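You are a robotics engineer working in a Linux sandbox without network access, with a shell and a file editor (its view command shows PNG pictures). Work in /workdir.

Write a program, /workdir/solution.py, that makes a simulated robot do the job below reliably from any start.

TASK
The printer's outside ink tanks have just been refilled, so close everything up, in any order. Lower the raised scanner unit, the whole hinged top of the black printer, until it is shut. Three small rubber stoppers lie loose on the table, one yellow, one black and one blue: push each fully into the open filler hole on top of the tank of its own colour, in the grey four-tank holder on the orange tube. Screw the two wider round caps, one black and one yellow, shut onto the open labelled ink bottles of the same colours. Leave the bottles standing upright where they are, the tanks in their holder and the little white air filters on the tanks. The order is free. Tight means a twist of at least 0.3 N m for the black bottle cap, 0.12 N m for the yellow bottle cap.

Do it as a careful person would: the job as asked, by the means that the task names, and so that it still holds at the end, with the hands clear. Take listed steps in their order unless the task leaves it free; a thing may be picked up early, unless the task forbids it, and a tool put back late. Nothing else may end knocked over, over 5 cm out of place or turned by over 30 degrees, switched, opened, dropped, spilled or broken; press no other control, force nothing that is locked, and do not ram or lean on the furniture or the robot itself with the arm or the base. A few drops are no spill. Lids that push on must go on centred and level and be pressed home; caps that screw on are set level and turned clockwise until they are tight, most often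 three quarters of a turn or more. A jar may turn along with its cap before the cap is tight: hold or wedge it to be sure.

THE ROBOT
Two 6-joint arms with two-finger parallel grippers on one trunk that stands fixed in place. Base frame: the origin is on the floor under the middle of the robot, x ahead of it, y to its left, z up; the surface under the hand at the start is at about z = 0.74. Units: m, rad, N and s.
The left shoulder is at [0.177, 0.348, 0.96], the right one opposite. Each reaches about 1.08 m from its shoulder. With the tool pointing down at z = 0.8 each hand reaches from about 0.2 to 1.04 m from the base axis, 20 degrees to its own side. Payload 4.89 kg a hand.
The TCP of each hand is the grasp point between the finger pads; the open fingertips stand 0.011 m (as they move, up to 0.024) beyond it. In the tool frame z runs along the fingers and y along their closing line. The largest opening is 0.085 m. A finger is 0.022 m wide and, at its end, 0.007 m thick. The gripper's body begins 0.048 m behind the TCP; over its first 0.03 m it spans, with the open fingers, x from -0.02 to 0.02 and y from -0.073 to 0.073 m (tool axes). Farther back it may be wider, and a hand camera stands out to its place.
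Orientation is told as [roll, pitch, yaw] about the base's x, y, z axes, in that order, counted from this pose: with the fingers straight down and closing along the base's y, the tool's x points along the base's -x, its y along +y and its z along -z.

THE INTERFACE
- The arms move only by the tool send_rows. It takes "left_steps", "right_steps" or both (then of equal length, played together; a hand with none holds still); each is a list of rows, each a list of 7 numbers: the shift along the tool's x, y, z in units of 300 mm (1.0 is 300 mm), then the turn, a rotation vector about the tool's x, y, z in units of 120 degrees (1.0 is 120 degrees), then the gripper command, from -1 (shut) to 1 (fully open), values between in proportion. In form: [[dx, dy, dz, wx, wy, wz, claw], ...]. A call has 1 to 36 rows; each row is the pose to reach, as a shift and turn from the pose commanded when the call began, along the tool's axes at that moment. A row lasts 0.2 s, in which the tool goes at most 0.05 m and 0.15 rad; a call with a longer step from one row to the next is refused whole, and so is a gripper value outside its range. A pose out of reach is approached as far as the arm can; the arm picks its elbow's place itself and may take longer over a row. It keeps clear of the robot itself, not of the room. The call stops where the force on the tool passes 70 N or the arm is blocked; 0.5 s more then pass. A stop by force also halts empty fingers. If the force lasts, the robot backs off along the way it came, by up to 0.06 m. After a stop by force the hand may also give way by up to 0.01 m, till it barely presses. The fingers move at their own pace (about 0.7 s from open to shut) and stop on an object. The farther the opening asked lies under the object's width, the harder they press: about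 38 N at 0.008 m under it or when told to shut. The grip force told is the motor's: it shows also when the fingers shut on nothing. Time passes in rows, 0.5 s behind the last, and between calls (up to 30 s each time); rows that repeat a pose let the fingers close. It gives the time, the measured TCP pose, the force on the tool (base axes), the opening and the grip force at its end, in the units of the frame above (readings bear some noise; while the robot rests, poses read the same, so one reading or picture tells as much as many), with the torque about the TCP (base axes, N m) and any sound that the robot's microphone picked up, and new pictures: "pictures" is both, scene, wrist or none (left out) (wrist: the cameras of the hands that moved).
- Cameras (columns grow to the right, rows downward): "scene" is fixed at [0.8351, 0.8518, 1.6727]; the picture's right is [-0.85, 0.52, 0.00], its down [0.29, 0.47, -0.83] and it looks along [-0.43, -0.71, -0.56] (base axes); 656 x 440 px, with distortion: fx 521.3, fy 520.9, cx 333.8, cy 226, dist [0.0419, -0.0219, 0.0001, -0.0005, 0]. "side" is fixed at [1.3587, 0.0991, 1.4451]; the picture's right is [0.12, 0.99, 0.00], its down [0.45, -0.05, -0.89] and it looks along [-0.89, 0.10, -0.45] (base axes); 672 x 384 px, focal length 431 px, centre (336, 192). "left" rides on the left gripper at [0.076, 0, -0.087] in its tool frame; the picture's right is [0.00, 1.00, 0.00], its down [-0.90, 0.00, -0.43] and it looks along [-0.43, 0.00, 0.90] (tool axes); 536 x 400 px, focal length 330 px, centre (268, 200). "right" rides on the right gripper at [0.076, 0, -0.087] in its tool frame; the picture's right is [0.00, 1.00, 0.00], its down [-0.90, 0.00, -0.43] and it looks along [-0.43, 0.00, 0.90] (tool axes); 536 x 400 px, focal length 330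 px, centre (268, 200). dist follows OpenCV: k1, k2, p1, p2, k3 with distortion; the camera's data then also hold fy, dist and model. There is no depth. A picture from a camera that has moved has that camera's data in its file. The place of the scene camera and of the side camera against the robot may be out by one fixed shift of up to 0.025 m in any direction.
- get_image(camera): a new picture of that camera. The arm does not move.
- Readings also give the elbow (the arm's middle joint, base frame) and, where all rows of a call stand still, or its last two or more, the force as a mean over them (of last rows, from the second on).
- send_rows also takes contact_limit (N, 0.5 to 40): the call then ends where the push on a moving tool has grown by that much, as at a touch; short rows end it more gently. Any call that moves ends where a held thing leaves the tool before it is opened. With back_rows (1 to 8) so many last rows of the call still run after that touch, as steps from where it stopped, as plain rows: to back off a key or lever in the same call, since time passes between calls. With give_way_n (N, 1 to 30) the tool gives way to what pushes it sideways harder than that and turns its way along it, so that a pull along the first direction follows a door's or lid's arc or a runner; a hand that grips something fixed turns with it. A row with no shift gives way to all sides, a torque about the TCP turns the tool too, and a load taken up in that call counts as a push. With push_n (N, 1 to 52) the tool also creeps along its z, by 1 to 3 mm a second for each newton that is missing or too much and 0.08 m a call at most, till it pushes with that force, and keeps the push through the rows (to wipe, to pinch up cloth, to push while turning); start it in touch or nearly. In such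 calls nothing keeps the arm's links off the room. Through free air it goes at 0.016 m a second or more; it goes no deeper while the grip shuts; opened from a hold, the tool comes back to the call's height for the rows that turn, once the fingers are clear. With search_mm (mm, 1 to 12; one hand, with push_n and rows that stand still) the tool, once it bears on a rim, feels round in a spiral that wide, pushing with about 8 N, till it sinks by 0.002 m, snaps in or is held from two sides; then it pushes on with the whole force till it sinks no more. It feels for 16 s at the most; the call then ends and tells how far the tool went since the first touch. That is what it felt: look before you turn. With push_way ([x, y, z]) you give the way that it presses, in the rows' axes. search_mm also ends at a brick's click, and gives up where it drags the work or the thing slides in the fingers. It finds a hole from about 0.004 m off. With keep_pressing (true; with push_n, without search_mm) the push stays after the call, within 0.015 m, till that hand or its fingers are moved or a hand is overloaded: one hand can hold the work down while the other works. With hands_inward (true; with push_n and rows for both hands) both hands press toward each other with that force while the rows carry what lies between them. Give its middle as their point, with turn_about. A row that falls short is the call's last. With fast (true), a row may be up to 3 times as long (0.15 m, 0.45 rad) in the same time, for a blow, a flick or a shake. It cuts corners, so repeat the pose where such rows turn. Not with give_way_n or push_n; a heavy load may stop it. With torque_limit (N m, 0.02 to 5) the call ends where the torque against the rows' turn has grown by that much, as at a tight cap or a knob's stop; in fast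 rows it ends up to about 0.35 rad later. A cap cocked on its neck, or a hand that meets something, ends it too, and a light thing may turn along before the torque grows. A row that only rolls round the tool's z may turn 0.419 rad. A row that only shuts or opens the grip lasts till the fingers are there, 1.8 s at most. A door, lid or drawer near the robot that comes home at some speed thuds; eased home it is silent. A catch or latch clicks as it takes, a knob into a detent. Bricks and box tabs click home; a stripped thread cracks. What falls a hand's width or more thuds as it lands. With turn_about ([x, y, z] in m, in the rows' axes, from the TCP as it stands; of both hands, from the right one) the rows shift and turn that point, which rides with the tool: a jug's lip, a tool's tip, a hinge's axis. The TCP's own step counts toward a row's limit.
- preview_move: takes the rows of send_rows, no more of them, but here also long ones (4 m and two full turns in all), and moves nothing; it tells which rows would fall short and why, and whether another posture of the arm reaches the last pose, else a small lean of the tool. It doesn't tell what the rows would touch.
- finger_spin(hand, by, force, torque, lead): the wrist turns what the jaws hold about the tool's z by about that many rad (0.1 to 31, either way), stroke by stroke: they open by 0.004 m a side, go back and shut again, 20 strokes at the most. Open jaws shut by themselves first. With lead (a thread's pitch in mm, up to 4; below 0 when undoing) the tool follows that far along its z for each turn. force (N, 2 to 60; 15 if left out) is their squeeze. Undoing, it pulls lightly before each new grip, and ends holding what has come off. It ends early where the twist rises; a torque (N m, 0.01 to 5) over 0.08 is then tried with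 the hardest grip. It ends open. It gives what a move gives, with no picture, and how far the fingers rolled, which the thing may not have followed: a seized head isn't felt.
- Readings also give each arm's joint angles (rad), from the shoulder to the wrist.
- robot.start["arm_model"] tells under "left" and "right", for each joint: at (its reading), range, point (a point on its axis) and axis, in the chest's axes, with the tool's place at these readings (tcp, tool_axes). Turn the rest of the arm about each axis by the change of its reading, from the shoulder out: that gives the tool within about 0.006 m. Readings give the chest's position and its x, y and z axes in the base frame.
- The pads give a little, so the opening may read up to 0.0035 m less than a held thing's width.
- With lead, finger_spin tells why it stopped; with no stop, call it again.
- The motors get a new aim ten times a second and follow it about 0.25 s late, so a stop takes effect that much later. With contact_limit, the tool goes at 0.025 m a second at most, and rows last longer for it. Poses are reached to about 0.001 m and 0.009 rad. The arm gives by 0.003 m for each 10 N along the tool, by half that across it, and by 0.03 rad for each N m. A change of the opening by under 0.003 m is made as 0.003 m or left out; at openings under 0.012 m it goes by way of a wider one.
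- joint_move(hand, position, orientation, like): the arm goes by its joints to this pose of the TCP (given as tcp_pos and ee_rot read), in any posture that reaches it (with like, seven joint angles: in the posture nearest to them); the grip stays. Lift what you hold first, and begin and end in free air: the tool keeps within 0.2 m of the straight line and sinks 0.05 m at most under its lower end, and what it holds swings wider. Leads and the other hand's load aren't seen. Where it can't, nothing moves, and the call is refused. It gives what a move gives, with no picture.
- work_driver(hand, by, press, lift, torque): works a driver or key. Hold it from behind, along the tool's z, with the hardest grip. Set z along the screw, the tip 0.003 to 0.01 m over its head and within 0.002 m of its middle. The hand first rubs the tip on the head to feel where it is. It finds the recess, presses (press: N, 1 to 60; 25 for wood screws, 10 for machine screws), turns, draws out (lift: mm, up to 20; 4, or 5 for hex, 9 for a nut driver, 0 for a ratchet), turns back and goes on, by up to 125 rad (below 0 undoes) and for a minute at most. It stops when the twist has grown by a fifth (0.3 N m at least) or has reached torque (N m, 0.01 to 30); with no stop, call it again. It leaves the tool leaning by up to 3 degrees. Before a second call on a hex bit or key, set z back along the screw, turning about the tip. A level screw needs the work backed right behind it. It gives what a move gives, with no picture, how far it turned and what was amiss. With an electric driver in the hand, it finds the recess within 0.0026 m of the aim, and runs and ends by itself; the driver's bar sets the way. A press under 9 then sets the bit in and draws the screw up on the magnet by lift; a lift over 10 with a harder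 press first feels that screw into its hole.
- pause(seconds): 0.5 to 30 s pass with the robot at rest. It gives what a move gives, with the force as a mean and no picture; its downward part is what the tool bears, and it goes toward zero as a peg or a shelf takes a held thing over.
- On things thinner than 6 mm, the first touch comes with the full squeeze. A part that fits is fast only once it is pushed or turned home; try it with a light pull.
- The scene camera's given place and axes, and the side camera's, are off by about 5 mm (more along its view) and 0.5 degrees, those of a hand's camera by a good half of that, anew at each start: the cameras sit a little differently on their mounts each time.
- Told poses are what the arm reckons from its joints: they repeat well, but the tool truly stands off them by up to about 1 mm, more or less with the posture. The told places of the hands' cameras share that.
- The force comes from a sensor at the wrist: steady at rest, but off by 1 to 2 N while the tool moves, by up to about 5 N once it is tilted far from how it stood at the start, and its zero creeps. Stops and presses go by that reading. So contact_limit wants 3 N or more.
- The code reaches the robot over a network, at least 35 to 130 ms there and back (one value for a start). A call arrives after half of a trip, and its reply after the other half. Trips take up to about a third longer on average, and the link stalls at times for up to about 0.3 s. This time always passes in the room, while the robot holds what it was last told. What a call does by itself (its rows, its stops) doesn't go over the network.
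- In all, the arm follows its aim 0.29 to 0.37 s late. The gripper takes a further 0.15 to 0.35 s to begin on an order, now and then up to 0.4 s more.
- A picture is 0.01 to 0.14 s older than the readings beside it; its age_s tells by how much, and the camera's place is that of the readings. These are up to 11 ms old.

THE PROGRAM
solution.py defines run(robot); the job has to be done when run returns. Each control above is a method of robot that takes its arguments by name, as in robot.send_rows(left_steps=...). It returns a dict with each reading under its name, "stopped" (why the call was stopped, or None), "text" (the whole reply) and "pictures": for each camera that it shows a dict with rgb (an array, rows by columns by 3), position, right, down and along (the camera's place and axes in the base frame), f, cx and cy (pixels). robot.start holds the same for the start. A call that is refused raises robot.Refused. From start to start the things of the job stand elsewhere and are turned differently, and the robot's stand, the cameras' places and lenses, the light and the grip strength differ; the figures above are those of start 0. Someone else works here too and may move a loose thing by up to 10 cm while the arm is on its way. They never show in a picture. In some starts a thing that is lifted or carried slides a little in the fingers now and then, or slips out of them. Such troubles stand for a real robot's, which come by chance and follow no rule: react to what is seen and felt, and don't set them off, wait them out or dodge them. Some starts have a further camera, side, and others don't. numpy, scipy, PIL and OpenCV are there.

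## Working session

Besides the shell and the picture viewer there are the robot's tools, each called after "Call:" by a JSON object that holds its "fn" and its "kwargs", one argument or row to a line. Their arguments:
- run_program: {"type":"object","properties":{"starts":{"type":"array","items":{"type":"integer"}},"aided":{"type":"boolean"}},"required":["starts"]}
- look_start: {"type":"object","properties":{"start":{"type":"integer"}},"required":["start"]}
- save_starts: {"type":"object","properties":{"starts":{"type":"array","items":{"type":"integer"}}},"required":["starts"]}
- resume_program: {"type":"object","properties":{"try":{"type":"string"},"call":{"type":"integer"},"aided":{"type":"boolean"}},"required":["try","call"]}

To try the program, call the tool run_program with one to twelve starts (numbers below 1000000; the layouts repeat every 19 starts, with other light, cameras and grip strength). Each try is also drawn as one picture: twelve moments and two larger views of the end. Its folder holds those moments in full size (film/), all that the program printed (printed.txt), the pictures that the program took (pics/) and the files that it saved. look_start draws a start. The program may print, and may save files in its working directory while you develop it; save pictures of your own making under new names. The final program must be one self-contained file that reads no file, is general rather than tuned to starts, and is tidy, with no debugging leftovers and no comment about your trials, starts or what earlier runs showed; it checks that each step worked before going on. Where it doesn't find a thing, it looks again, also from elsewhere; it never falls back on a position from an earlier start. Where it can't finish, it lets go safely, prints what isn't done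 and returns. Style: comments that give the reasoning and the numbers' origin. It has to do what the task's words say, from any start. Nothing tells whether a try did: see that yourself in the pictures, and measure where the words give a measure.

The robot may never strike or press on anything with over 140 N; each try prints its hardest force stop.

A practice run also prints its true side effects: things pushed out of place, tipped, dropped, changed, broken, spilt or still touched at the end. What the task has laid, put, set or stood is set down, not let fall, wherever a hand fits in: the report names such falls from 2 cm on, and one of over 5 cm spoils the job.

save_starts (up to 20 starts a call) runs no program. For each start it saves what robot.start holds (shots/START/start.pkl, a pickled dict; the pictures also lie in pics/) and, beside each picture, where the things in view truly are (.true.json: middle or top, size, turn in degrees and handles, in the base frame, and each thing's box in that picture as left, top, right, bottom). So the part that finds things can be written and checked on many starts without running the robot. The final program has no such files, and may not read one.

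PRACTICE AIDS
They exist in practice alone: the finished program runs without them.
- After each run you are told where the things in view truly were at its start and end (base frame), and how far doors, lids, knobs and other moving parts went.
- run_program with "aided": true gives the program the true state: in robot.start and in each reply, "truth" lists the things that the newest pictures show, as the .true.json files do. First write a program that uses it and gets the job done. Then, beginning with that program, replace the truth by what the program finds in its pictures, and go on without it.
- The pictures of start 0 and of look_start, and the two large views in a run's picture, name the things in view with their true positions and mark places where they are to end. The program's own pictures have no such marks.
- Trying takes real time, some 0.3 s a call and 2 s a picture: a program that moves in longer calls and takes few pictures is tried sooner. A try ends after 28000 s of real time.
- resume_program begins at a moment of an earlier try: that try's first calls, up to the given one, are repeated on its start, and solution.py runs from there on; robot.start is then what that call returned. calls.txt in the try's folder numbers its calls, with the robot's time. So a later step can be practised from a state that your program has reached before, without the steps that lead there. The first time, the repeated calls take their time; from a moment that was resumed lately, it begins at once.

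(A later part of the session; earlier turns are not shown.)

```bash
cd /workdir; cat src/05_head.py src/10_body.py src/20_arm.py
```

```text
"""Close up a refilled printer: three tank stoppers, two bottle caps and the scanner unit.

Everything is found with the hand cameras, first roughly from high up and then to about a millimetre
from three sides close by. The last millimetre is found by touch.
  - A stopper is taken by its tab, pushed into its tank until it snaps, and pressed home from above.
  - A cap is set level on its neck, then turned until the wanted twist is read while the other hand
    holds the bottle.
  - The scanner unit is pressed down along its hinge's arc until it bears the hand.
A step whose check fails is left for later: the hands are emptied, the desk is surveyed afresh, and a
part that has fallen over is stood up again. Units are m, rad, N and s, in the robot's base frame.
"""
import collections
import itertools

import cv2
import numpy as np
from scipy import ndimage
from scipy.optimize import least_squares
from scipy.spatial.transform import Rotation

# ---- The robot, from its description.
HANDS = ('left', 'right')
UP = np.array([0.0, 0.0, 1.0])
DOWN = np.diag([-1.0, 1.0, -1.0])        # the tool's axes (columns) at roll = pitch = yaw = 0
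LENS = np.array([0.076, 0.0, -0.087])    # a hand camera's place in the tool frame
WIDE = 0.085                             # the largest opening
FINGERTIP = 0.024                        # how far nearly shut fingertips stand beyond the TCP
HALF_FINGER = 0.011                      # half a finger's width
TABLE = 0.74

# ---- The parts, from their sizes. Heights count from the table. A *_GRIP is the TCP's height in that
# grasp, a *_WIDTH the opening that it reads, and an *_OPEN the opening with which the fingers come and go.
# A stopper is a chamfered plug under an 18 mm flange, whose top is 9 mm high and bears a tab 7.3 mm high.
TAB_OFFSET = 0.0045                      # from the stopper's axis
TAB_GRIP, TAB_WIDTH, TAB_OPEN = 0.0337, 0.0037, 0.016   # the fingertips 1 mm over the flange
FLANGE_GRIP, FLANGE_WIDTH, FLANGE_OPEN = 0.0275, 0.0175, 0.03
STOPPER_RISE = 0.0765                    # how much higher it stands in its tank than on the table
STOPPER_PLAY = 0.001                     # from this far off its plug still finds the hole
# A cap is 24 mm wide and 16 mm high.
CAP_GRIP, CAP_WIDTH, CAP_OPEN = 0.0265, 0.0235, 0.036   # the fingertips 2.5 mm over its rim
CAP_RISE = 0.110                         # how much higher it stands when tight than on the table
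CAP_PLAY = 0.0006                        # between its wall and the neck
HALF_UP = TABLE + 0.008                  # the height of a loose stopper's or cap's middle
SIDE_GRIPS = {'cap': (CAP_GRIP, CAP_OPEN, CAP_WIDTH), 'stopper': (FLANGE_GRIP, FLANGE_OPEN, FLANGE_WIDTH)}
# The ways (tilt, roll) in which they can lie. A stopper rests on its plug's end, on its tab and the far or
# the near edge of its flange, or on its chamfer like a cone, which rolls.
RESTS = {'cap': np.radians([(0, 0), (90, 0)]),
         'stopper': np.radians([(0, 0), (145, 0), (99, 180)] + [(50, roll) for roll in range(0, 360, 30)])}
# A bottle is 41 mm wide, and is held just under its shoulder, where the hand stays off the table.
BOTTLE_GRIP, BOTTLE_WIDTH, BOTTLE_OPEN = 0.062, 0.0405, 0.07
BOTTLE_INK, TANK_INK = 0.07, 0.045       # the heights at which their ink is looked for
# The four tanks stand in a square, in these corners of the holder's own frame. The blue ink is cyan.
TANK_SPACING = 0.0445
TANK_CORNERS = {'black': (-1, -1), 'yellow': (-1, 1), 'cyan': (1, -1), 'magenta': (1, 1)}
TANKS = [f'{colour} tank' for colour in TANK_CORNERS]
# The scanner unit turns about a hinge along the printer's back. The maker's name on its front is
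# this wide, lies this far from the hinge, and stands at this angle over it when the unit is shut.
HINGE_HEIGHT = TABLE + 0.146
NAME_WIDTH, NAME_RADIUS, NAME_ANGLE = 0.045, 0.329, 0.11

# ---- The way of working.
LOOK = TABLE + 0.16                      # the TCP's height for close views: 0.8 mm a pixel on the table
CARRY = TABLE + 0.18                     # a held part then passes 20 mm over the bottles,
OVER_TANKS = TABLE + 0.155               # and a stopper 20 mm over the filters
VANTAGES = ((0.33, (0.13, 0.40)), (0.27, (0.0, 0.24)), (0.42, (0.06, 0.5)))   # x, and each hand's two y
YAWS = np.radians(sorted(range(-165, 181, 15), key=abs))                      # the least turned first
TWIST = {'black': 0.45, 'yellow': 0.2}   # the 0.3 and 0.12 N m asked for, and half as much again or more
STROKE = 1.7                             # of the turning hand; its camera then stays off the holding arm
TIP_LEAN = np.radians(62)                # as far as a hand can lie over before its body meets the table
OPEN_END = {'black': 0.48, 'yellow': 0.72}   # halfway between the evenness of a cap's open end and its top


class Trouble(Exception):
    """A step did not work; the text says what was seen or felt."""


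# ---- Geometry

def turn(vector):
    """Rotation matrix (or matrices) of a rotation vector."""
    return Rotation.from_rotvec(vector).as_matrix()


def turn_of(matrix):
    """Rotation vector of a rotation matrix (or of several)."""
    return Rotation.from_matrix(matrix).as_rotvec()


def heading(angle):
    """The level unit vector at this angle from the base's x."""
    return np.array([np.cos(angle), np.sin(angle), 0.0])


def tool_axes(yaw, lean=0.0):
    """Fingers down, closing along a level line; a positive lean swings the fingertips
    about that line toward heading(yaw), which takes the camera under the gripper."""
    return turn(yaw * UP) @ turn([0.0, -lean, 0.0]) @ DOWN


def at(place, z):
    """The point at height z over a place on the table."""
    return np.array([place[0], place[1], z])


def tips_down(lean):
    """How far the lowest corner of leaning fingertips hangs under the TCP."""
    return FINGERTIP * np.cos(lean) + HALF_FINGER * abs(np.sin(lean))


def gripper_balls(opening):
    """The gripper as balls (x, y, z, radius) in the tool frame: fingers, their links, palm, camera and body."""
    half = opening / 2
    tip = FINGERTIP - 0.013 * np.clip((opening - 0.034) / 0.051, 0, 1) ** 1.3   # wide fingers swing back
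    balls = []
    for side in (-1, 1):
        for x in (-0.007, 0.007):
            balls += [(x, side * (half + 0.004), tip - back, 0.004) for back in (0.004, 0.011)]
            balls += [(x * 0.7, side * (half + 0.0065), tip - back, 0.0065) for back in (0.02, 0.03, 0.04)]
        for x in (-0.009, 0.009):
            for k in np.linspace(0, 1, 5):
                balls.append((x, side * ((half + 0.016) * (1 - k) + 0.057 * k), (tip - 0.052) * (1 - k) - 0.075 * k, 0.012))
        balls += [(0.0, side * 0.02, -0.07, 0.022), (-0.041, side * 0.009, -0.099, 0.017)]
        balls += [(x, side * 0.007, -0.099, 0.02) for x in (0.072, 0.088)]
    balls += [(0.0, 0.0, -0.07, 0.022), (0.05, 0.0, -0.11, 0.02)]
    balls += [(0.0, 0.0, z, 0.039) for z in (-0.11, -0.13, -0.15)]
    return np.array(balls)


class Chain:
    """One arm's kinematics, from robot.start["arm_model"]; every method takes many postures at once."""
    USED = [0, 1, 3, 4, 5, 6]   # the third of the seven readings is no joint on this arm

    def __init__(self, start, hand):
        model = start['arm_model'][hand]
        chest, axes = np.array(start['chest position']), np.array(start['chest axes'])
        self.zero = np.array(model['at'])[self.USED]
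        self.limits = np.array(model['range'])[self.USED]
        self.points = chest + np.array(model['point'])[self.USED] @ axes
        self.axes = np.array(model['axis'])[self.USED] @ axes
        self.axes /= np.linalg.norm(self.axes, axis=1, keepdims=True)
        self.tcp = chest + np.array(model['tcp']) @ axes
        self.tool = Rotation.from_matrix((np.array(model['tool_axes']) @ axes).T).as_matrix()
        self.roll_sign = np.sign(self.axes[5] @ self.tool[:, 2])   # the arms are mirror images

    def forward(self, q):
        """TCP, tool axes, joint points and joint axes."""
        q = np.atleast_2d(q)
        rot, shift = np.tile(np.eye(3), (len(q), 1, 1)), np.zeros((len(q), 3))
        points, axes = [], []
        for i in range(6):
            points.append(rot @ self.points[i] + shift)
            axes.append(rot @ self.axes[i])
            rot = rot @ turn(np.outer(q[:, i] - self.zero[i], self.axes[i]))
            shift = points[-1] - rot @ self.points[i]
        return rot @ self.tcp + shift, rot @ self.tool, np.stack(points, 1), np.stack(axes, 1)

    def inverse(self, places, tools):
        """Joint angles for these poses with the elbow up and the wrist unflipped, as the arm starts,
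        and for each the room that is left to the nearest limit (rad, below 0: out of reach)."""
        places, tools = np.reshape(places, (-1, 3)), np.reshape(tools, (-1, 3, 3))
        n = max(len(places), len(tools))
        places, tools = np.broadcast_to(places, (n, 3)), np.broadcast_to(tools, (n, 3, 3))
        # Newton's method, begun with the arm half stretched toward the place and the tool's roll about right.
        q = np.tile([0.0, 0.1, 1.7, 1.8, np.pi / 2, 0.0], (n, 1))
        way = places - self.points[0]
        q[:, 0] = np.arctan2(way[:, 1], way[:, 0]) * self.axes[0, 2]
        _, rot, _, axes = self.forward(q)
        q[:, 5] = np.sum(turn_of(tools @ rot.transpose(0, 2, 1)) * axes[:, 5], 1)
        for _ in range(40):
            tcp, rot, points, axes = self.forward(q)
            miss = np.c_[places - tcp, 0.3 * turn_of(tools @ rot.transpose(0, 2, 1))]
            if np.abs(miss).max() < 1e-4:
                break
            jac = np.concatenate([np.cross(axes, tcp[:, None] - points), 0.3 * axes], 2)
            step = np.linalg.solve(jac @ jac.transpose(0, 2, 1) + 1e-4 * np.eye(6), jac @ miss[..., None])[..., 0]
            q += step * np.minimum(1, 0.4 / (np.abs(step).max(1, keepdims=True) + 1e-9))
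        q[:, 5] = (q[:, 5] + np.pi) % (2 * np.pi) - np.pi
        room = np.minimum(q - self.limits[:, 0], self.limits[:, 1] - q).min(1)
        # A straight elbow or wrist is a limit too, as the arm cannot follow rows there, and so is a
        # wrist folded so far that the camera nears the forearm.
        room = np.min([room, q[:, 2] - 0.25, q[:, 4] - 0.25, 2.58 - q[:, 4]], 0)
        return q, np.where(np.abs(miss).max(1) < 1e-3, room, -1.0)

    def balls(self, q, opening):
        """The arm and its gripper as balls: middles (postures, balls, 3) and radii. The first 8 are the
        upper arm; from the 22nd on they are wrist and gripper."""
        tcp, rot, p, _ = self.forward(q)
        side = p[:, 1] - p[:, 0]   # the upper arm runs beside the forearm, offset as the shoulder is
        elbow = p[:, 2] + 0.95 * side
        tubes = [(p[:, 1], elbow, 0.06, 8), (elbow, p[:, 2], 0.06, 3), (p[:, 2], p[:, 3], 0.045, 10),
                 (p[:, 3] - 0.15 * side, p[:, 4], 0.045, 4), (1.2 * p[:, 4] - 0.2 * p[:, 5], p[:, 5], 0.045, 4),
                 (p[:, 5] - 0.02 * rot[:, :, 2], tcp - 0.17 * rot[:, :, 2], 0.045, 4)]
        middles = [a + (b - a) * k for a, b, _, n in tubes for k in np.linspace(0, 1, n)]
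        radii = [r for _, _, r, n in tubes for _ in range(n)]
        hand = gripper_balls(opening)
        hand_middles = tcp[:, None] + hand[:, :3] @ rot.transpose(0, 2, 1)
        return np.concatenate([np.stack(middles, 1), hand_middles], 1), np.r_[radii, hand[:, 3]]


def gap_to_posts(middles, radii, posts):
    """Least gap of each posture's balls to upright cylinders (x, y, radius, top)."""
    gap = np.full(len(middles), np.inf)
    for x, y, radius, top in posts:
        out = np.hypot(middles[..., 0] - x, middles[..., 1] - y) - radius
        over = middles[..., 2] - top
        away = np.hypot(np.maximum(out, 0), np.maximum(over, 0)) + np.minimum(np.maximum(out, over), 0)
        gap = np.minimum(gap, (away - radii).min(1))
    return gap


def gap_between(middles, radii, others, other_radii):
    """Least gap of each posture's balls to one set of other balls."""
    square = (middles ** 2).sum(2)[..., None] + (others ** 2).sum(1) - 2 * middles @ others.T
    return (np.sqrt(np.maximum(square, 0)) - radii[:, None] - other_radii).min((1, 2))


# ---- Moving

class Arm:
    """One arm: its readings, its commanded pose, and moves given in the base frame."""
    ROW_SHIFT, ROW_TURN, ROW_ROLL = 0.045, 0.135, 0.375   # a tenth under what a row may do

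    def __init__(self, robot, hand, readings):
        self.robot, self.hand, self.readings = robot, hand, readings
        self.side = 1 if hand == 'left' else -1
        self.home = np.array([0.42, 0.48 * self.side, TABLE + 0.6])
        self.chain = Chain(robot.start, hand)
        self.aim_place, self.aim_tool = self.place, self.tool
        self.aim_opening = self.opening
        self.load = None    # what it carries: its name, the TCP's height over its foot, the opening to let go
        self.refused = []   # postures that it did not reach, or in which a grasp failed

    def read(self, name):
        return np.array(self.readings[f'{self.hand}_{name}'], float)

    place = property(lambda self: self.read('tcp_pos'))
    tool = property(lambda self: Rotation.from_euler('xyz', self.read('ee_rot')).as_matrix() @ DOWN)
    force = property(lambda self: self.read('wrist_force'))
    torque = property(lambda self: self.read('wrist_torque'))
    opening = property(lambda self: float(self.read('opening')))
    joints = property(lambda self: self.read('joint angles')[Chain.USED])

    def balls(self):
        """The room that the arm takes up now."""
        middles, radii = self.chain.balls(self.joints, self.opening)
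        return middles[0], radii

    def balls_at(self, poses, opening):
        """The room that the arm takes up in all of these poses together."""
        q = self.chain.inverse([pose[0] for pose in poses], [pose[1] for pose in poses])[0]
        middles, radii = self.chain.balls(q, opening)
        return middles.reshape(-1, 3), np.tile(radii, len(poses))

    def follow(self, poses, opening=None, **options):
        """Play these poses as rows. Returns why the arm stopped early, or None."""
        if opening is not None:
            self.aim_opening = opening
        claw = min(1.0, self.aim_opening / WIDE * 2 - 1)
        while poses:
            # A call has 36 rows at most, and stays under a half turn, where a rotation vector flips.
            part = list(itertools.takewhile(lambda pose: np.linalg.norm(turn_of(self.aim_tool.T @ pose[1])) < 2.7, poses[:36]))
            poses = poses[len(part):]
            rows = [[*map(float, self.aim_tool.T @ (place - self.aim_place) / 0.3),
                     *map(float, turn_of(self.aim_tool.T @ tool) / np.radians(120)), float(claw)]
                    for place, tool in part]
            reply = self.robot.send_rows(**{f'{self.hand}_steps': rows}, **options)
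            self.readings.update(reply)
            self.aim_place, self.aim_tool = part[-1]
            # After a stop or a push the robot counts on from where the tool is, not from the last row.
            if reply['stopped'] or 'push_n' in options or np.linalg.norm(self.place - self.aim_place) > 0.012:
                self.aim_place, self.aim_tool = self.place, self.tool
            if reply['stopped']:
                return reply['stopped']
        return None

    def line(self, place, tool, shift=ROW_SHIFT, start=None):
        """Poses, a row apart, on the straight way from the commanded pose (or from start)."""
        place0, tool0 = start or (self.aim_place, self.aim_tool)
        swing = turn_of(tool @ tool0.T)
        count = int(max(np.linalg.norm(place - place0) / shift, np.linalg.norm(swing) / self.ROW_TURN)) + 1
        return [(place0 + (place - place0) * k, turn(swing * k) @ tool0) for k in np.arange(1, count + 1) / count]

    def move(self, place=None, tool=None, shift=ROW_SHIFT, rest=0, **options):
        """Go straight, then stand for `rest` rows, over which the force is read as a mean."""
        poses = self.line(self.aim_place if place is None else np.asarray(place, float),
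                          self.aim_tool if tool is None else tool, shift)
        return self.follow(poses + poses[-1:] * rest, **options)

    def steer(self, place, **options):
        """Move in free air by what is missing from the measured place, not from the commanded one."""
        self.aim_place = self.place
        return self.move(place, **options)

    def lift(self, z):
        """Go straight up to this height, unless the tool is higher already."""
        if self.place[2] < z - 0.005:
            self.move(at(self.aim_place, z))

    def lower(self, z, force):
        """Go straight down to this height; True if something stops the tool with that force first."""
        return bool(self.move(at(self.aim_place, z), contact_limit=force))

    def push(self, force, rows):
        """Creep along the fingers until they push with this force, for so many rows.
        Unlike a stop at a touch, this never springs back, which would lift what a part has just snapped into."""
        self.follow([(self.aim_place, self.aim_tool)] * rows, push_n=force)

    def probe(self, over, force, floor):
        """Rise from whatever the tool bears on, come sideways to a point in free air, and push from there
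        until something snaps, or the tool sinks no more or is under the floor. Returns its height then."""
        if self.place[2] < over[2] - 0.002:
            # The arm has given by 3 mm for each 10 N, and rises that much less than it is told.
            self.move(at(self.aim_place, over[2] + 0.0003 * force))
        self.steer(over)
        for _ in range(8):
            before = self.place[2]
            self.push(force, 6)
            if self.heard('snap') or not floor < self.place[2] < before - 0.0005:
                break
        return self.place[2]

    def guesses(self, middle, play, count):
        """Points round a middle at which to probe with a held thing that has this much play. Each is the
        likeliest that is left, given where the tool stood when the probes before it landed on the rim."""
        # Pictures and poses are good to 0.9 mm, but a thing can also slide along the pads, which is the tool's x.
        x, y = np.mgrid[-8:8.1:0.2, -4:4.1:0.2]
        chance = np.exp(-(np.hypot(x, y) / 0.9) ** 2 / 2) + 0.04 * np.exp(-np.hypot(x / 3, y / 1.2) ** 2 / 2)
        points = middle + 0.001 * np.dstack([x, y]) @ self.aim_tool[:, :2].T
        for _ in range(count):
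            guess = points[np.unravel_index(ndimage.gaussian_filter(chance, play / 2 / 0.0002).argmax(), chance.shape)]
            yield guess
            # No place is ruled out for good, since each probe may nudge the work a little.
            for tried, share in ((guess, 0.3), (self.place, 0.85)):
                chance *= 1 - share * np.exp(-(np.linalg.norm((points - tried)[..., :2], axis=2) / play) ** 4)

    def grip(self, opening):
        """Drive the fingers to this opening and return the one that they reach."""
        self.move(opening=opening)
        return self.opening

    def sweep(self, start, end, shift=ROW_SHIFT):
        """Poses on a straight line whose turning is taken from the joints' own way between the two
        postures, so that the wrist turns the way round that its limits allow."""
        q = self.chain.inverse([start[0], end[0]], [start[1], end[1]])[0]
        fine = np.linspace(0, 1, 41)
        tools = self.chain.forward(q[0] + np.outer(fine, q[1] - q[0]))[1]
        rate = np.linalg.norm(turn_of(tools[1:] @ tools[:-1].transpose(0, 2, 1)), axis=1).max() * 40
        if np.allclose(start[0], end[0], atol=1e-6) and np.allclose(start[1][:, 2], end[1][:, 2], atol=1e-6):
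            short = turn_of(start[1].T @ end[1])[2]
            roll = short + 2 * np.pi * round(((q[1, 5] - q[0, 5]) * self.chain.roll_sign - short) / (2 * np.pi))
            count = int(abs(roll) / self.ROW_ROLL) + 1
            return [(end[0], start[1] @ turn(roll * k / count * UP)) for k in range(1, count + 1)]
        count = int(max(np.linalg.norm(end[0] - start[0]) / shift, rate / self.ROW_TURN)) + 1
        steps = np.arange(1, count + 1) / count
        tools = self.chain.forward(q[0] + np.outer(steps, q[1] - q[0]))[1]
        poses = [(start[0] + (end[0] - start[0]) * k, tool) for k, tool in zip(steps, tools)]
        return poses[:-1] + [end]

    def heard(self, sound):
        """Whether the microphone picked this sound up during the last call."""
        return any(sound in line for line in self.readings['text'].splitlines() if 'heard' in line)
```

```bash
cd /workdir; cat src/30_desk.py src/40_view.py
```

```text
# A plan for two hands at a bottle: the least gap that it leaves, the holding hand's TCP and tool axes,
# the yaw at which the turning hand begins each stroke, and where that hand waits.
Hold = collections.namedtuple('Hold', 'score gap place tool yaw wait')


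class Desk:
    """What has been found on the desk, and moves that keep clear of it."""
    # Each thing as upright cylinders (radius, height), a millimetre or two over its size.
    POSTS = {'bottle': [(0.022, 0.095), (0.014, 0.128)], 'tank': [(0.027, 0.099)],
             'cap': [(0.013, 0.017)], 'stopper': [(0.010, 0.017)]}

    def __init__(self, arms):
        self.arms = arms
        self.places = {}      # name -> (x, y)
        self.rough = set()    # the names that were seen from afar only, which is up to 8 mm off
        self.holder = None    # the middle of the tank holder
        self.holder_turn = 0.0
        self.bare = np.zeros((0, 2))   # spots where there is nothing but table

    def other(self, arm):
        return self.arms[1 - self.arms.index(arm)]

    def posts(self, without=()):
        """The known things as upright cylinders (x, y, radius, top)."""
        return [(*place, radius + 0.008 * (name in self.rough), TABLE + height)
                for name, place in self.places.items() if name not in without
                for radius, height in self.POSTS[name.split()[1]]]

    def far_edge(self, y, z=TABLE):
        """How far ahead the free part of the desk goes. Monitor and printer stand behind the holder; farther
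        to the sides than the bottles, things come 0.1 m nearer, of which the spray bottle is tallest (0.27 m)."""
        return self.holder[0] + 0.07 - np.clip(np.abs(y - self.holder[1]) - 0.42, 0, 0.1) * (z < TABLE + 0.33)

    def gaps(self, arm, poses, opening, without=(), other=None, choosing=True):
        """For each pose the least gap of arm and gripper to anything, or -1 if it is out of reach or, when
        choosing among poses, has failed before. `other` stands in for the other arm's present balls."""
        q, room = arm.chain.inverse([pose[0] for pose in poses], [pose[1] for pose in poses])
        middles, radii = arm.chain.balls(q, opening)
        x, y, z = np.moveaxis(middles, 2, 0)
        others, other_radii = other or self.other(arm).balls()
        gaps = [gap_to_posts(middles, radii, self.posts(without)), gap_between(middles, radii, others, other_radii)]
        # The robot keeps clear of itself with margins of its own, and falls short of poses inside them:
        # 2.5 cm round each link (the balls over 4 cm), and 1 cm to the plate that it stands on.
        room[gap_between(middles, radii + 0.025 * (radii > 0.04), others, other_radii + 0.025 * (other_radii > 0.04)) < 0] = -1
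        room[(np.linalg.norm(middles[:, 21:, None] - middles[:, None, :8], axis=3) - radii[21:, None] - radii[:8]).min((1, 2)) < 0.045] = -1
        room[(np.maximum(x - 0.17, z - 0.80) - radii).min(1) < 0.01] = -1
        for posture in arm.refused if choosing else ():
            room[np.abs(q - posture).max(1) < 0.1] = -1
        if self.holder is not None:
            # The hands stay over the free part of the desk, above the monitor, which is 0.46 m high,
            # or within a camera's swing of the tanks and their tube.
            aside = y - self.holder[1]
            from_tanks = np.hypot(x - self.holder[0], aside - np.clip(aside, 0, 0.25))
            gaps.append((np.max([self.far_edge(y, z) - x, z - TABLE - 0.47, 0.135 - from_tanks], 0) - radii).min(1))
        gaps.append((z - radii)[:, radii > 0.01].min(1) - TABLE)   # only the fingers' ends may go down to the table
        return np.where(room > 0.03, np.min(gaps, 0), -1.0)

    def room_above(self, arm, poses, opening, without):
        """For each pose the least gap on the way straight down to it."""
        return np.min([self.gaps(arm, [(place + rise * UP, tool) for place, tool in poses], opening, without)
                       for rise in (0, 0.02, 0.045, 0.075, 0.11, 0.15)], 0)

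    def in_sight(self, eye, target, without=(), margin=0.009):
        """Whether no bottle or tank stands between a camera and a point, or just beside that line."""
        ray = target + np.outer(np.linspace(0, 1, 40), eye - target)
        return gap_to_posts(ray[None], np.full(40, margin), [post for post in self.posts(without) if post[3] > TABLE + 0.05])[0] > 0

    def way(self, arm, end, opening, without):
        """Poses that lead to a pose, directly or over the lowest height that clears everything; None if there are none."""
        start = arm.aim_place, arm.aim_tool
        ends = self.gaps(arm, [start, end], opening, without, choosing=False)
        if ends[1] < 0:
            return None
        wanted = min(0.02, ends[1] - 0.001, max(ends[0], 0.0) - 0.001)
        best = (-np.inf, None)
        shift = arm.ROW_SHIFT / 2 if arm.load else arm.ROW_SHIFT   # so that a part that slips is not thrown
        # A load hangs up to 1 cm past the fingertips, so from or to a tight corner it goes over everything.
        low = () if arm.load and wanted < 0.02 else (None, 0.1, 0.14)
        for height in (*low, CARRY - TABLE, 0.24, 0.32, 0.42, 0.52):
            if height is None:
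                poses = arm.sweep(start, end, shift)
            else:
                rise, drop = [(at(p, max(p[2], TABLE + height)), t) for p, t in (start, end)]
                poses = arm.line(*rise) + arm.sweep(rise, drop, shift) + arm.line(*end, start=drop)
            halves = [((a[0] + b[0]) / 2, b[1]) for a, b in zip(poses, poses[1:])]
            gap = self.gaps(arm, poses + halves, opening, without, choosing=False).min()
            if gap > best[0]:
                best = (gap, poses)
            if gap >= wanted:
                break
        return best[1] if best[0] >= min(wanted, 0.004) else None

    def travel(self, arm, place, tool, opening=None, without=()):
        """Go to a pose by a free way."""
        place = np.asarray(place, float)
        poses = self.way(arm, (place, tool), max(arm.opening, opening or 0), without)
        # The last pose is held for a row, so that a picture taken next finds the arm at rest.
        stopped = arm.follow(poses + poses[-1:], opening) if poses else 'there is no free way'
        if stopped or np.linalg.norm(arm.place - place) > 0.015:
            if 'held thing' not in (stopped or ''):
                arm.refused.append(arm.chain.inverse(place, tool)[0][0])
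            raise Trouble(f'the {arm.hand} hand did not get to {np.round(place, 3)}: {stopped}')

    def park(self, arm):
        """Take an arm high up to its own side, clear of all the work."""
        if np.linalg.norm(arm.place - arm.home) > 0.02:
            self.travel(arm, arm.home, tool_axes(0), WIDE)

    def free_spots(self):
        """Bare spots, best first: a gripper's half width from the tall things, between the two arms, and
        halfway from the table's edge to the holder. Beside that are the tube's loop and white things that pass for table."""
        spots = self.bare[self.bare[:, 0] < self.holder[0] - 0.09]
        room = np.full(len(spots), 0.1)
        for x, y, radius, top in self.posts():
            room = np.minimum(room, (np.linalg.norm(spots - (x, y), axis=1) - radius) * (1 if top > TABLE + 0.05 else 2.5))
        return spots[np.argsort(np.hypot(0.25 * (spots[:, 0] - self.holder[0] + 0.15), 0.1 * spots[:, 1]) - room)]

    def choose_hold(self, holder, name):
        """How this hand best holds a bottle from the side while the other turns its cap from above."""
        screwer, place = self.other(holder), self.places[name]
        over = at(place, TABLE + CAP_GRIP + CAP_RISE)
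        options = [(yaw, lean) for yaw in np.radians(np.arange(-110, 111, 10)) for lean in (1.02, 1.10)]
        tools = [tool_axes(*option) for option in options]
        # The TCP stays 6 mm short of the bottle's axis, which leaves the palm more room at the shoulder.
        poses = [(at(place, TABLE + BOTTLE_GRIP) - 0.006 * tool[:, 2], tool) for tool in tools]
        # While the holding hand comes in, the other waits at home or, if its shoulder is in the way
        # there, high over the bottle.
        parked = holder.balls_at([(holder.home, tool_axes(0))], WIDE)
        waits, ways = [screwer.home, at(place, TABLE + 0.5)], []
        for wait in waits:
            waiting = screwer.balls_at([(wait, tool_axes(0))], WIDE)
            ways.append(np.min([self.gaps(holder, [(p - back * heading(yaw) + rise * UP, t) for (p, t), (yaw, _) in zip(poses, options)],
                                          BOTTLE_OPEN, [name], other=waiting)
                                for back, rise in ((0.025, 0.006), (0.05, 0.012), (0.05, 0.06), (0.05, 0.12))], 0))
            if self.gaps(screwer, [(wait, tool_axes(0))], WIDE, other=parked)[0] < 0.01:
                ways[-1][:] = -1
        way = np.max(ways, 0)
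        # The desk is known to be bare only on the robot's side of the bottle, so the arm is to stay there.
        middles, radii = holder.chain.balls(holder.chain.inverse([p for p, _ in poses], tools)[0], 0)
        beyond = np.where((radii > 0.04) & (middles[..., 2] < TABLE + 0.35), middles[..., 0] + radii, 0).max(1) - place[0]
        holds = []
        for middle in np.radians([0, -30, 30, -60, 60]):
            turning = [tool_axes(middle + k * STROKE / 2) for k in np.linspace(-1, 1, 7)]
            # The turning hand looks from high over the cap, and comes and goes at the carrying height.
            strokes = [(point, tool) for point in (over, at(place, CARRY)) for tool in turning]
            looks = [(at(place, TABLE + 0.24), tool) for tool in turning]
            own = self.gaps(screwer, strokes + looks, CAP_OPEN, [name], other=parked).min()
            gaps = np.minimum(np.minimum(way, own), self.gaps(holder, poses, 0.05, [name], other=screwer.balls_at(strokes, CAP_OPEN)))
            scores = gaps + 0.05 * np.minimum(way, 0.04) - 0.08 * np.maximum(beyond + 0.02, 0) - 0.001 * abs(middle)
            i = np.argmax(scores)
            holds.append(Hold(scores[i], gaps[i], *poses[i], middle + STROKE / 2, waits[int(ways[1][i] > ways[0][i] + 0.001)]))
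        return max(holds, key=lambda hold: hold.score)


# ---- Seeing

class View:
    """A hand camera's picture, with the pose of the tool that it rode on."""

    def __init__(self, picture, place, tool, opening, mount):
        self.f, self.centre = picture['f'], np.array([picture['cx'], picture['cy']])
        self.tool = tool
        self.told = np.array(picture['position']), np.array([picture[k] for k in ('right', 'down', 'along')]).T
        self.remount(mount)
        # The table is the pale grey that fills most of the picture: it sets the white balance.
        rgb = np.asarray(picture['rgb'], np.float32) + 1
        light = rgb.mean(2)
        pale = (np.ptp(rgb, axis=2) < 0.35 * light) & (light >= np.percentile(light, 50))
        grey = np.median(rgb[pale], 0) if pale.sum() > 500 else np.full(3, light.mean())
        self.rgb = (rgb / grey).astype(np.float32)
        self.tints = {}
        # 1 where the picture shows the room, 0 where the hand's own fingers may be.
        self.clear = np.ones(rgb.shape[:2], np.float32)
        for *middle, radius in gripper_balls(opening):
            if middle[2] > -0.06:
                point = place + tool @ middle
                u, v = self.project(point)
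                cv2.circle(self.clear, (int(u), int(v)), int((radius + 0.005) / self.pixel_size(point)), 0, -1)

    def remount(self, mount):
        """Apply the camera's mounting error: a shift and a small turn, both in the tool frame."""
        self.position = self.told[0] + self.tool @ mount[:3]
        self.axes = turn(self.tool @ mount[3:]) @ self.told[1]

    def project(self, points):
        """The pixels at which these points appear."""
        local = (np.asarray(points) - self.position) @ self.axes
        return self.centre + self.f * local[..., :2] / np.maximum(local[..., 2:], 1e-3)

    def on_level(self, pixels, z):
        """Where the rays through these pixels meet the level plane at height z."""
        pixels = np.asarray(pixels, float)
        rays = np.concatenate([(pixels - self.centre) / self.f, np.ones_like(pixels[..., :1])], -1) @ self.axes.T
        return self.position + rays * ((z - self.position[2]) / rays[..., 2:])

    def pixel_size(self, point):
        """How wide a pixel is at this point's distance."""
        return float((point - self.position) @ self.axes[:, 2]) / self.f

    def sample(self, image, points):
        """The image's values at a grid of points in the room."""
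        pixels = self.project(points).astype(np.float32)
        return cv2.remap(image, pixels[..., 0], pixels[..., 1], cv2.INTER_LINEAR)

    def tint(self, colour):
        """How strongly each pixel has this colour: about 0 on the table, 0.5 to 1 on a thing."""
        if colour not in self.tints:
            light = cv2.GaussianBlur(self.rgb.mean(2), (0, 0), 1.5)
            # Closing wipes out everything narrower than a bottle and leaves the table's own shading.
            width = int(np.clip(0.055 * self.f / max(self.position[2] - TABLE - 0.06, 0.1), 31, 121)) | 1
            ground = cv2.blur(cv2.morphologyEx(light, cv2.MORPH_CLOSE, np.ones((width, width))), (9, 9))
            r, g, b = np.moveaxis(self.rgb / np.maximum(ground, 0.25)[..., None], 2, 0)
            total = 0.5 + (r + g + b) / 6
            most, least = np.maximum(np.maximum(r, g), b), np.minimum(np.minimum(r, g), b)
            self.tints = {'cyan': (b - r) / total,
                          'magenta': (r - g - np.maximum(g - b, 0)) / total,
                          'yellow': (np.minimum(r, g) - b - 0.5 * np.maximum(r - g, 0)) / total,
                          'black': 1 - most - 0.5 * (most - least),
                          'any': 1 - least,
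                          'pale': ((light > 0.33) & (most - least < 0.35 * most)).astype(np.float32)}
        return self.tints[colour]


def level_grid(middle, half, step, z):
    """Points on a level plane round a middle; rows run along x, columns along y."""
    xs, ys = (m + np.arange(-round(h / step), round(h / step) + 1) * step for m, h in zip(middle, np.broadcast_to(half, 2)))
    return np.dstack([*np.meshgrid(xs, ys, indexing='ij'), np.full((len(xs), len(ys)), z)])
```

```bash
cd /workdir; cat src/50_find.py
```

```text
def circle(radius, z, count=24):
    """Points on a level circle round the z axis."""
    angles = np.arange(count) * 2 * np.pi / count
    return np.c_[radius * np.cos(angles), radius * np.sin(angles), np.full(count, z)]


# The loose things as convex parts, each a set of corners; the origin is under their middle, and a
# stopper's tab stands on its +x side.
SHAPES = {
    'stopper': [np.r_[circle(0.0049, 0), circle(0.0069, 0.0024), circle(0.0069, 0.0052)],
                np.r_[circle(0.0086, 0.0052), circle(0.0086, 0.009)],
                np.array([(TAB_OFFSET + x, y, z) for x in (-0.0016, 0.0016) for y in (-0.0039, 0.0039) for z in (0.009, 0.0163)])],
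    'cap': [np.r_[circle(0.012, 0), circle(0.012, 0.016)]],
}
COMPASS = circle(1, 0, 32)[:, :2]   # the directions in which an outline's reach is taken


def resting(kind, tilt=0.0, roll=0.0):
    """A thing's shape on the table, turned about its own axis by roll and then tipped toward -x by tilt,
    with its middle over the origin."""
    parts = [(part - 0.0075 * UP) @ (turn([0, -tilt, 0]) @ turn(roll * UP)).T for part in SHAPES[kind]]
    return [part - min(other[:, 2].min() for other in parts) * UP for part in parts]


def blobs(view, colour):
    """The small things of this colour that lie free on the table: (place, outline in pixels)."""
    tint = cv2.GaussianBlur(view.tint(colour), (0, 0), 0.7)
    images = (tint, cv2.GaussianBlur(view.tint('any'), (0, 0), 0.7), view.clear, view.rgb.mean(2))
    found = []
    # Shadows tint the table too, so several thresholds are tried.
    for level in ((0.35, 0.5, 0.62, 0.72) if colour == 'black' else (0.17, 0.3, 0.45)):
        for contour in cv2.findContours((tint > level).astype(np.uint8), cv2.RETR_LIST, cv2.CHAIN_APPROX_NONE)[0]:
            if len(contour) < 12 or cv2.contourArea(contour, oriented=True) > 0:   # a speck or a hole
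                continue
            points = contour[:, 0].astype(float)
            middle = view.on_level(points.mean(0), HALF_UP)
            if view.pixel_size(middle) <= 0:
                continue
            widths = np.ptp(view.on_level(points, HALF_UP)[:, :2] @ COMPASS.T, axis=0)
            if not (0.008 < widths.min() < 0.03 and widths.max() < 0.045):
                continue
            # Each point is then moved to where the thing gives way to the table fastest, which a soft
            # shadow does not shift.
            points = ndimage.gaussian_filter1d(points, 1.5, axis=0, mode='wrap')
            along = np.roll(points, -1, 0) - np.roll(points, 1, 0)
            normals = along[:, ::-1] * [-1, 1] / (np.linalg.norm(along, axis=1, keepdims=True) + 1e-9)
            steps = np.arange(-4, 5.1, 0.25)
            across = (points[:, None] + normals[:, None] * steps[:, None]).astype(np.float32)
            hue, solid, seen, bright = (cv2.remap(image, across[..., 0], across[..., 1], cv2.INTER_CUBIC) for image in images)
            fall = np.maximum(solid[:, :-6] - solid[:, 6:], 1e-3)
            points += normals * ((fall ** 4 * steps[3:-3]).sum(1) / (fall ** 4).sum(1))[:, None]
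            sharpness = np.sqrt(fall.max(1)).mean() ** 2
            on_table = (hue[:, -1] < 0.5 * np.median(hue[:, 4])) & (bright[:, -1] > 0.3) & (seen[:, -1] > 0.5)
            if on_table.mean() > 0.75 and sharpness > 0.12:
                found.append((sharpness, view.on_level((points.min(0) + points.max(0)) / 2, HALF_UP)[:2], points))
    kept = []
    for _, place, points in sorted(found, key=lambda blob: -blob[0]):
        if all(np.linalg.norm(place - other) > 0.012 for other, _ in kept):
            kept.append((place, points))
    return kept


def outline_near(view, colour, place, within):
    """The outline of the thing of this colour that lies nearest to a place, or None."""
    near = [(np.linalg.norm(seen - place), outline) for seen, outline in blobs(view, colour)]
    distance, outline = min(near, key=lambda pair: pair[0], default=(np.inf, None))
    return outline if distance < within else None


def outline_misses(view, outline, shape, place, rotation):
    """How far (m) each point of an outline lies outside the silhouette of a shape in this pose."""
    reach = outline @ COMPASS.T
    misses = [(reach - (view.project(place + part @ rotation.T) @ COMPASS.T).max(0)).max(1) for part in shape]
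    return np.min(misses, 0) * view.pixel_size(place)


def end_evenness(views, middle, axis):
    """A cap's end at its darkest against its brightest, in the view that shows it most even.
    An open end has a dark part inside a bright rim in every view; the flat top is evenly lit in at least one."""
    across = np.linalg.svd(axis[None])[2][1:]
    face, rim = (middle + 0.008 * axis + np.concatenate([circle(radius, 0)[:, :2] for radius in radii]) @ across
                 for radii in ((0.002, 0.005, 0.007, 0.0085), (0.0106,)))
    best = 0.0
    for view in views:
        if (view.position - middle) @ axis > 0.15 * np.linalg.norm(view.position - middle):   # not seen edge-on
            light = cv2.GaussianBlur(view.rgb.max(2), (0, 0), 0.6)
            dark, bright = np.percentile(view.sample(light, face[None]), (15, 85))
            best = max(best, dark / max(bright, np.median(view.sample(light, rim[None])), 1e-3))
    return best


def loose_things(views, colour, desk):
    """The stoppers and caps of a colour in these views, the best seen first: (sightings, kind, place).
    A blob in line with a bottle or tank is taken for a part of that."""
    sightings = [(place, np.ptp(view.on_level(outline, HALF_UP)[:, :2] @ COMPASS.T, axis=0).min())
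                 for view in views for place, outline in blobs(view, colour)
                 if desk.in_sight(view.position, at(place, HALF_UP), margin=0)]
    things = []
    while sightings:
        # Two cameras can disagree by 14 mm; the stoppers are 18 mm wide and the caps 24.
        group = [s for s in sightings if np.linalg.norm(s[0] - sightings[0][0]) < 0.014]
        sightings = [s for s in sightings if np.linalg.norm(s[0] - sightings[0][0]) >= 0.014]
        width = np.median([s[1] for s in group])
        if 0.0125 < width < 0.028:
            things.append((len(group), 'stopper' if width < 0.02 else 'cap', np.mean([s[0] for s in group], 0)))
    return sorted(things, key=lambda thing: -thing[0])


def ring_means(view, colour, grid, outer, inner=-1):
    """For each grid point the mean tint between two radii round it; nan where the view hides most of that."""
    step = grid[1, 0, 0] - grid[0, 0, 0]
    span = np.arange(-int(outer / step), int(outer / step) + 1) * step
    radii = np.hypot(*np.meshgrid(span, span))
    kernel = ((radii <= outer) & (radii > inner)).astype(np.float32)
    seen = view.sample(view.clear, grid)
    total, share = (cv2.filter2D(image, -1, kernel / kernel.sum())
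                    for image in (seen * view.sample(np.clip(view.tint(colour), 0, 1), grid), seen))
    return np.where(share > 0.7, total / np.maximum(share, 0.1), np.nan)


def over_views(maps):
    """The mean of maps that have gaps, with half a vote for 0, so that one view alone counts for less."""
    return np.nansum(maps, 0) / (np.isfinite(maps).sum(0) + 0.5)


def edge_votes(view, grid, radius, squareness=2.0, angle=0.0):
    """For each grid point, how well the picture's edges run along a level outline round it (1 at best).
    Only their direction counts, since the clear plastic makes them faint and their contrast changes sides.
    The outline is a circle or, with a squareness over 2, a rounded square."""
    step, size = grid[1, 0, 0] - grid[0, 0, 0], len(grid)
    pad = int(1.3 * radius / step) + 8
    wide = level_grid(grid[..., :2].mean((0, 1)), (size // 2 + pad) * step, step, grid[0, 0, 2])
    image = cv2.GaussianBlur(np.sqrt(view.sample(view.rgb, wide)), (0, 0), 0.0005 / step)
    slope = (np.gradient(image, axis=0) + 1j * np.gradient(image, axis=1)) * 0.001 / step
    # Squaring doubles the angle, so opposite slopes agree; 0.03 per mm is about the pictures' grain.
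    field = (slope ** 2).sum(2) / ((np.abs(slope) ** 2).sum(2) + 0.03 ** 2) * view.sample(view.clear, wide)
    ways = circle(1, 0, 72)[:, :2]
    rim = ways * radius / (np.abs(ways) ** squareness).sum(1, keepdims=True) ** (1 / squareness)
    rim, normals = (p @ [1, 1j] * np.exp(1j * angle) for p in (rim, np.sign(rim) * np.abs(rim) ** (squareness - 1)))
    votes = np.zeros((size, size))
    for point, normal in zip(rim / step, normals / np.abs(normals)):
        i, j = pad + round(point.real), pad + round(point.imag)
        votes += (field[i:i + size, j:j + size] / normal ** 2).real
    return votes / len(rim)


def best_of(grid, votes):
    """The highest vote, and its place as the middle of the top of its peak."""
    peak = np.unravel_index(votes.argmax(), votes.shape)
    weights = np.maximum(votes - 0.9 * votes[peak], 0) * (np.linalg.norm(grid - grid[peak], axis=2) < 0.002) + 1e-12
    return votes[peak], np.tensordot(weights, grid[..., :2], 2) / weights.sum()


def tank_corner(colour, angle):
    """The way from the holder's middle to a tank's, when the holder is turned by this angle."""
    return turn(angle * UP)[:2, :2] @ TANK_CORNERS[colour] * TANK_SPACING / 2


def find_holder(views):
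    """Where all four inks stand in their square: (score, the holder's middle, its turn)."""
    grid = level_grid((0.55, 0), (0.35, 0.7), 0.002, TABLE + TANK_INK)
    maps = {colour: over_views([ring_means(view, colour, grid, 0.012) for view in views]) for colour in TANK_CORNERS}
    best = (0, None, 0)
    for angle in np.radians(np.arange(-180, 180, 6)):
        product = 1
        for colour, inks in maps.items():
            shift = tank_corner(colour, angle) / 0.002
            product = product * cv2.warpAffine(inks, np.c_[np.eye(2), -shift[::-1]], grid.shape[1::-1])
        i = np.unravel_index(product.argmax(), product.shape)
        if product[i] > best[0]:
            best = (product[i], grid[i][:2], angle)
    return best[0] ** 0.25, best[1], best[2]


def find_hole(views, colour, near, angle, within):
    """A tank's filler hole from close views: (score, place). Three outlines vote: the hole's rim,
    the filter's disc, which stands toward the holder's middle, and the tank's shoulder."""
    inward = -tank_corner(colour, angle) * 0.0106 / (TANK_SPACING / 2)
    # weight, shift, height, radius, squareness
    outlines = ((0.4, 0, 0.080, 0.0076, 2.6), (0.35, inward, 0.088, 0.0058, 2.0), (0.25, 0, 0.070, 0.0196, 2.6))
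    votes = sum(weight * edge_votes(view, level_grid(near + shift, within, 0.0003, TABLE + height), radius, squareness, angle)
                for view in views for weight, shift, height, radius, squareness in outlines)
    return best_of(level_grid(near, within, 0.0003, 0), votes / len(views))


def find_neck(views, near, within, step=0.0003, capped=False):
    """A bottle's axis by the coloured ring at the foot of its clear neck, and by its cap's top if that
    is on: (score, place)."""
    # weight, height, radius
    outlines = ((0.4, 0.1065, 0.0118), (0.6, 0.128, 0.012)) if capped else ((0.7, 0.1065, 0.0118), (0.3, 0.1065, 0.009))
    votes = sum(weight * edge_votes(view, level_grid(near, within, step, TABLE + height), radius)
                for view in views for weight, height, radius in outlines)
    return best_of(level_grid(near, within, step, 0), votes / len(views))


def bottle_places(views, colour):
    """Likely places of a bottle, best first: a round ink surface with a neck over it and pale table all around."""
    grid = level_grid((0.5, 0), (0.35, 0.7), 0.002, TABLE + BOTTLE_INK)
    ink = over_views([ring_means(view, colour, grid, 0.017) for view in views])
    around = over_views([ring_means(view, 'pale', grid, 0.055, 0.03) for view in views])
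    score = ink * np.clip(around / 0.55, 0, 1) ** 2
    found = []
    for i, j in np.argwhere((score == ndimage.maximum_filter(score, 21)) & (score > 0.3)):
        place = grid[i, j, :2]
        # Each view looks for the neck by itself, since they differ by more than the ring is thick.
        necks = [max(find_neck([view], place, 0.012, 0.001, capped)[0] for capped in (False, True)) for view in views
                 if view.sample(view.clear, level_grid(place, 0.012, 0.004, TABLE + 0.1065)).min() > 0.5]
        if necks and np.mean(necks) > 0.3:
            found.append((score[i, j] * np.mean(necks), place))
    return [place for _, place in sorted(found, key=lambda pair: -pair[0])]


def bare_spots(views):
    """Places in front of the robot with nothing but pale table for 3 cm around. All views must agree,
    since the tube hangs in the air and covers other places in each."""
    grid = level_grid((0.42, 0), (0.16, 0.3), 0.002, TABLE)
    pale = np.fmin.reduce([ring_means(view, 'pale', grid, 0.03) for view in views])
    return grid[::5, ::5, :2][pale[::5, ::5] > 0.97]


def white_words(view):
    """Pixel middles and widths of the small white patches that lie level on a dark ground."""
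    light = cv2.morphologyEx(view.rgb.min(2), cv2.MORPH_CLOSE, np.ones((1, 5)))   # joins the letters
    light = cv2.morphologyEx(light, cv2.MORPH_OPEN, np.ones((3, 9)))              # drops glints on edges
    ground = cv2.morphologyEx(light, cv2.MORPH_OPEN, np.ones((13, 13)))
    peak = cv2.dilate(light, np.ones((9, 21)))
    mask = (light > (ground + peak) / 2) & (peak > 2 * ground + 0.2 * np.percentile(light, 99))
    _, _, boxes, middles = cv2.connectedComponentsWithStats(mask.astype(np.uint8))
    return [(middle, width) for (_, _, width, height, _), middle in zip(boxes[1:], middles[1:]) if 2.5 * height < width < 60]


def find_name_plate(views):
    """Where two views agree on the maker's name on the raised scanner unit's front, or None."""
    found = []
    for a, b in itertools.combinations(views, 2):
        for (pixel_a, width_a), (pixel_b, width_b) in itertools.product(white_words(a), white_words(b)):
            rays = [view.on_level(pixel, 0.0) - view.position for view, pixel in ((a, pixel_a), (b, pixel_b))]
            reach = np.linalg.lstsq(np.c_[rays[0], -rays[1]], b.position - a.position, rcond=None)[0]
            on_a, on_b = a.position + reach[0] * rays[0], b.position + reach[1] * rays[1]
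            widths = np.array([width_a * a.pixel_size(on_a), width_b * b.pixel_size(on_b)])
            error = max(np.linalg.norm(on_a - on_b), np.abs(widths - NAME_WIDTH).max())
            if error < 0.007 and 0.22 < on_a[2] - TABLE < 0.42:
                found.append((error, (on_a + on_b) / 2))
    return min(found, key=lambda pair: pair[0], default=(0, None))[1]


# A shape fitted to outlines: the sum that was made least, the typical miss of an outline (m), the shape,
# its place and turn on the table, the camera's mounting error, and the slopes of the sum's terms.
Fit = collections.namedtuple('Fit', 'cost miss shape place angle mount slopes')


class Camera:
    """A hand's camera. It sits a few millimetres off its told place, which is too much for these small
    parts, so it learns how it sits from each loose thing that it sees from several sides."""

    def __init__(self, arm):
        self.arm = arm
        self.mount = np.zeros(6)
        self.certainty = np.diag([1 / 0.003] * 3 + [1 / 0.006] * 3)   # from the errors that the interface names
        self.trained = False

    def look(self):
        """A new view from where the hand is."""
        arm = self.arm
        return View(arm.robot.get_image(camera=arm.hand)['pictures'][arm.hand], arm.place, arm.tool, arm.opening, self.mount)

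    def fit(self, sightings, shape, place, angle=None):
        """Fit a shape on the table to its outlines. Without a given angle, that and the mount are fitted too."""
        def outlines(x):
            point = at(x[6:8], TABLE)
            for view, outline in sightings:
                view.remount(x[:6])
                # The last unknown is how many pixels the blur adds to an outline.
                yield outline_misses(view, outline, shape, point, turn(x[8] * UP)) - x[9] * view.pixel_size(point)

        def misses(x):
            # Each outline, whatever its length, tells the place to about 0.4 mm. Where a hard shadow has
            # joined it, it is far off, so large misses count with their logarithm only (Cauchy's loss).
            return np.concatenate([np.sign(part) * np.sqrt(np.log1p((part / 0.0004) ** 2) * 2 / len(part)) for part in outlines(x)]
                                  + [self.certainty @ (x[:6] - self.mount), [x[9] / 0.5, x[8] / 100]])

        def descend(begin):
            # A tab hidden inside the outline gives the angle no slope, so all angles are tried in between.
            x, angles = np.r_[self.mount, place, begin, 0], np.radians(np.arange(-180, 180, 10))
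            for round_ in range(3):
                if round_:
                    x[8] = angles[np.argmin([(misses(np.r_[x[:8], a, x[9]]) ** 2).sum() for a in angles])]
                result = least_squares(misses, x, x_scale=[1e-3] * 8 + [0.1, 0.1], max_nfev=12)
                x = result.x
            return result

        if angle is not None:
            result = least_squares(lambda p: misses(np.r_[self.mount, p, angle, 0]), place, x_scale=1e-3)
            x = np.r_[self.mount, result.x, angle, 0]
        else:
            result = min(map(descend, np.radians([-135, -45, 45, 135])), key=lambda result: result.cost)
            x = result.x
        miss = np.median([np.percentile(np.abs(part), 60) for part in outlines(x)])
        return Fit(result.cost, miss, shape, x[6:8], x[8], x[:6], result.jac)

    def learn(self, fit):
        """Keep a fit's mounting error, and how sure it is, as the start for the next fit."""
        spread = np.linalg.inv(fit.slopes.T @ fit.slopes)[:6, :6]
        self.mount, self.certainty = fit.mount, np.linalg.cholesky(np.linalg.inv(spread)).T
        self.trained = True
```

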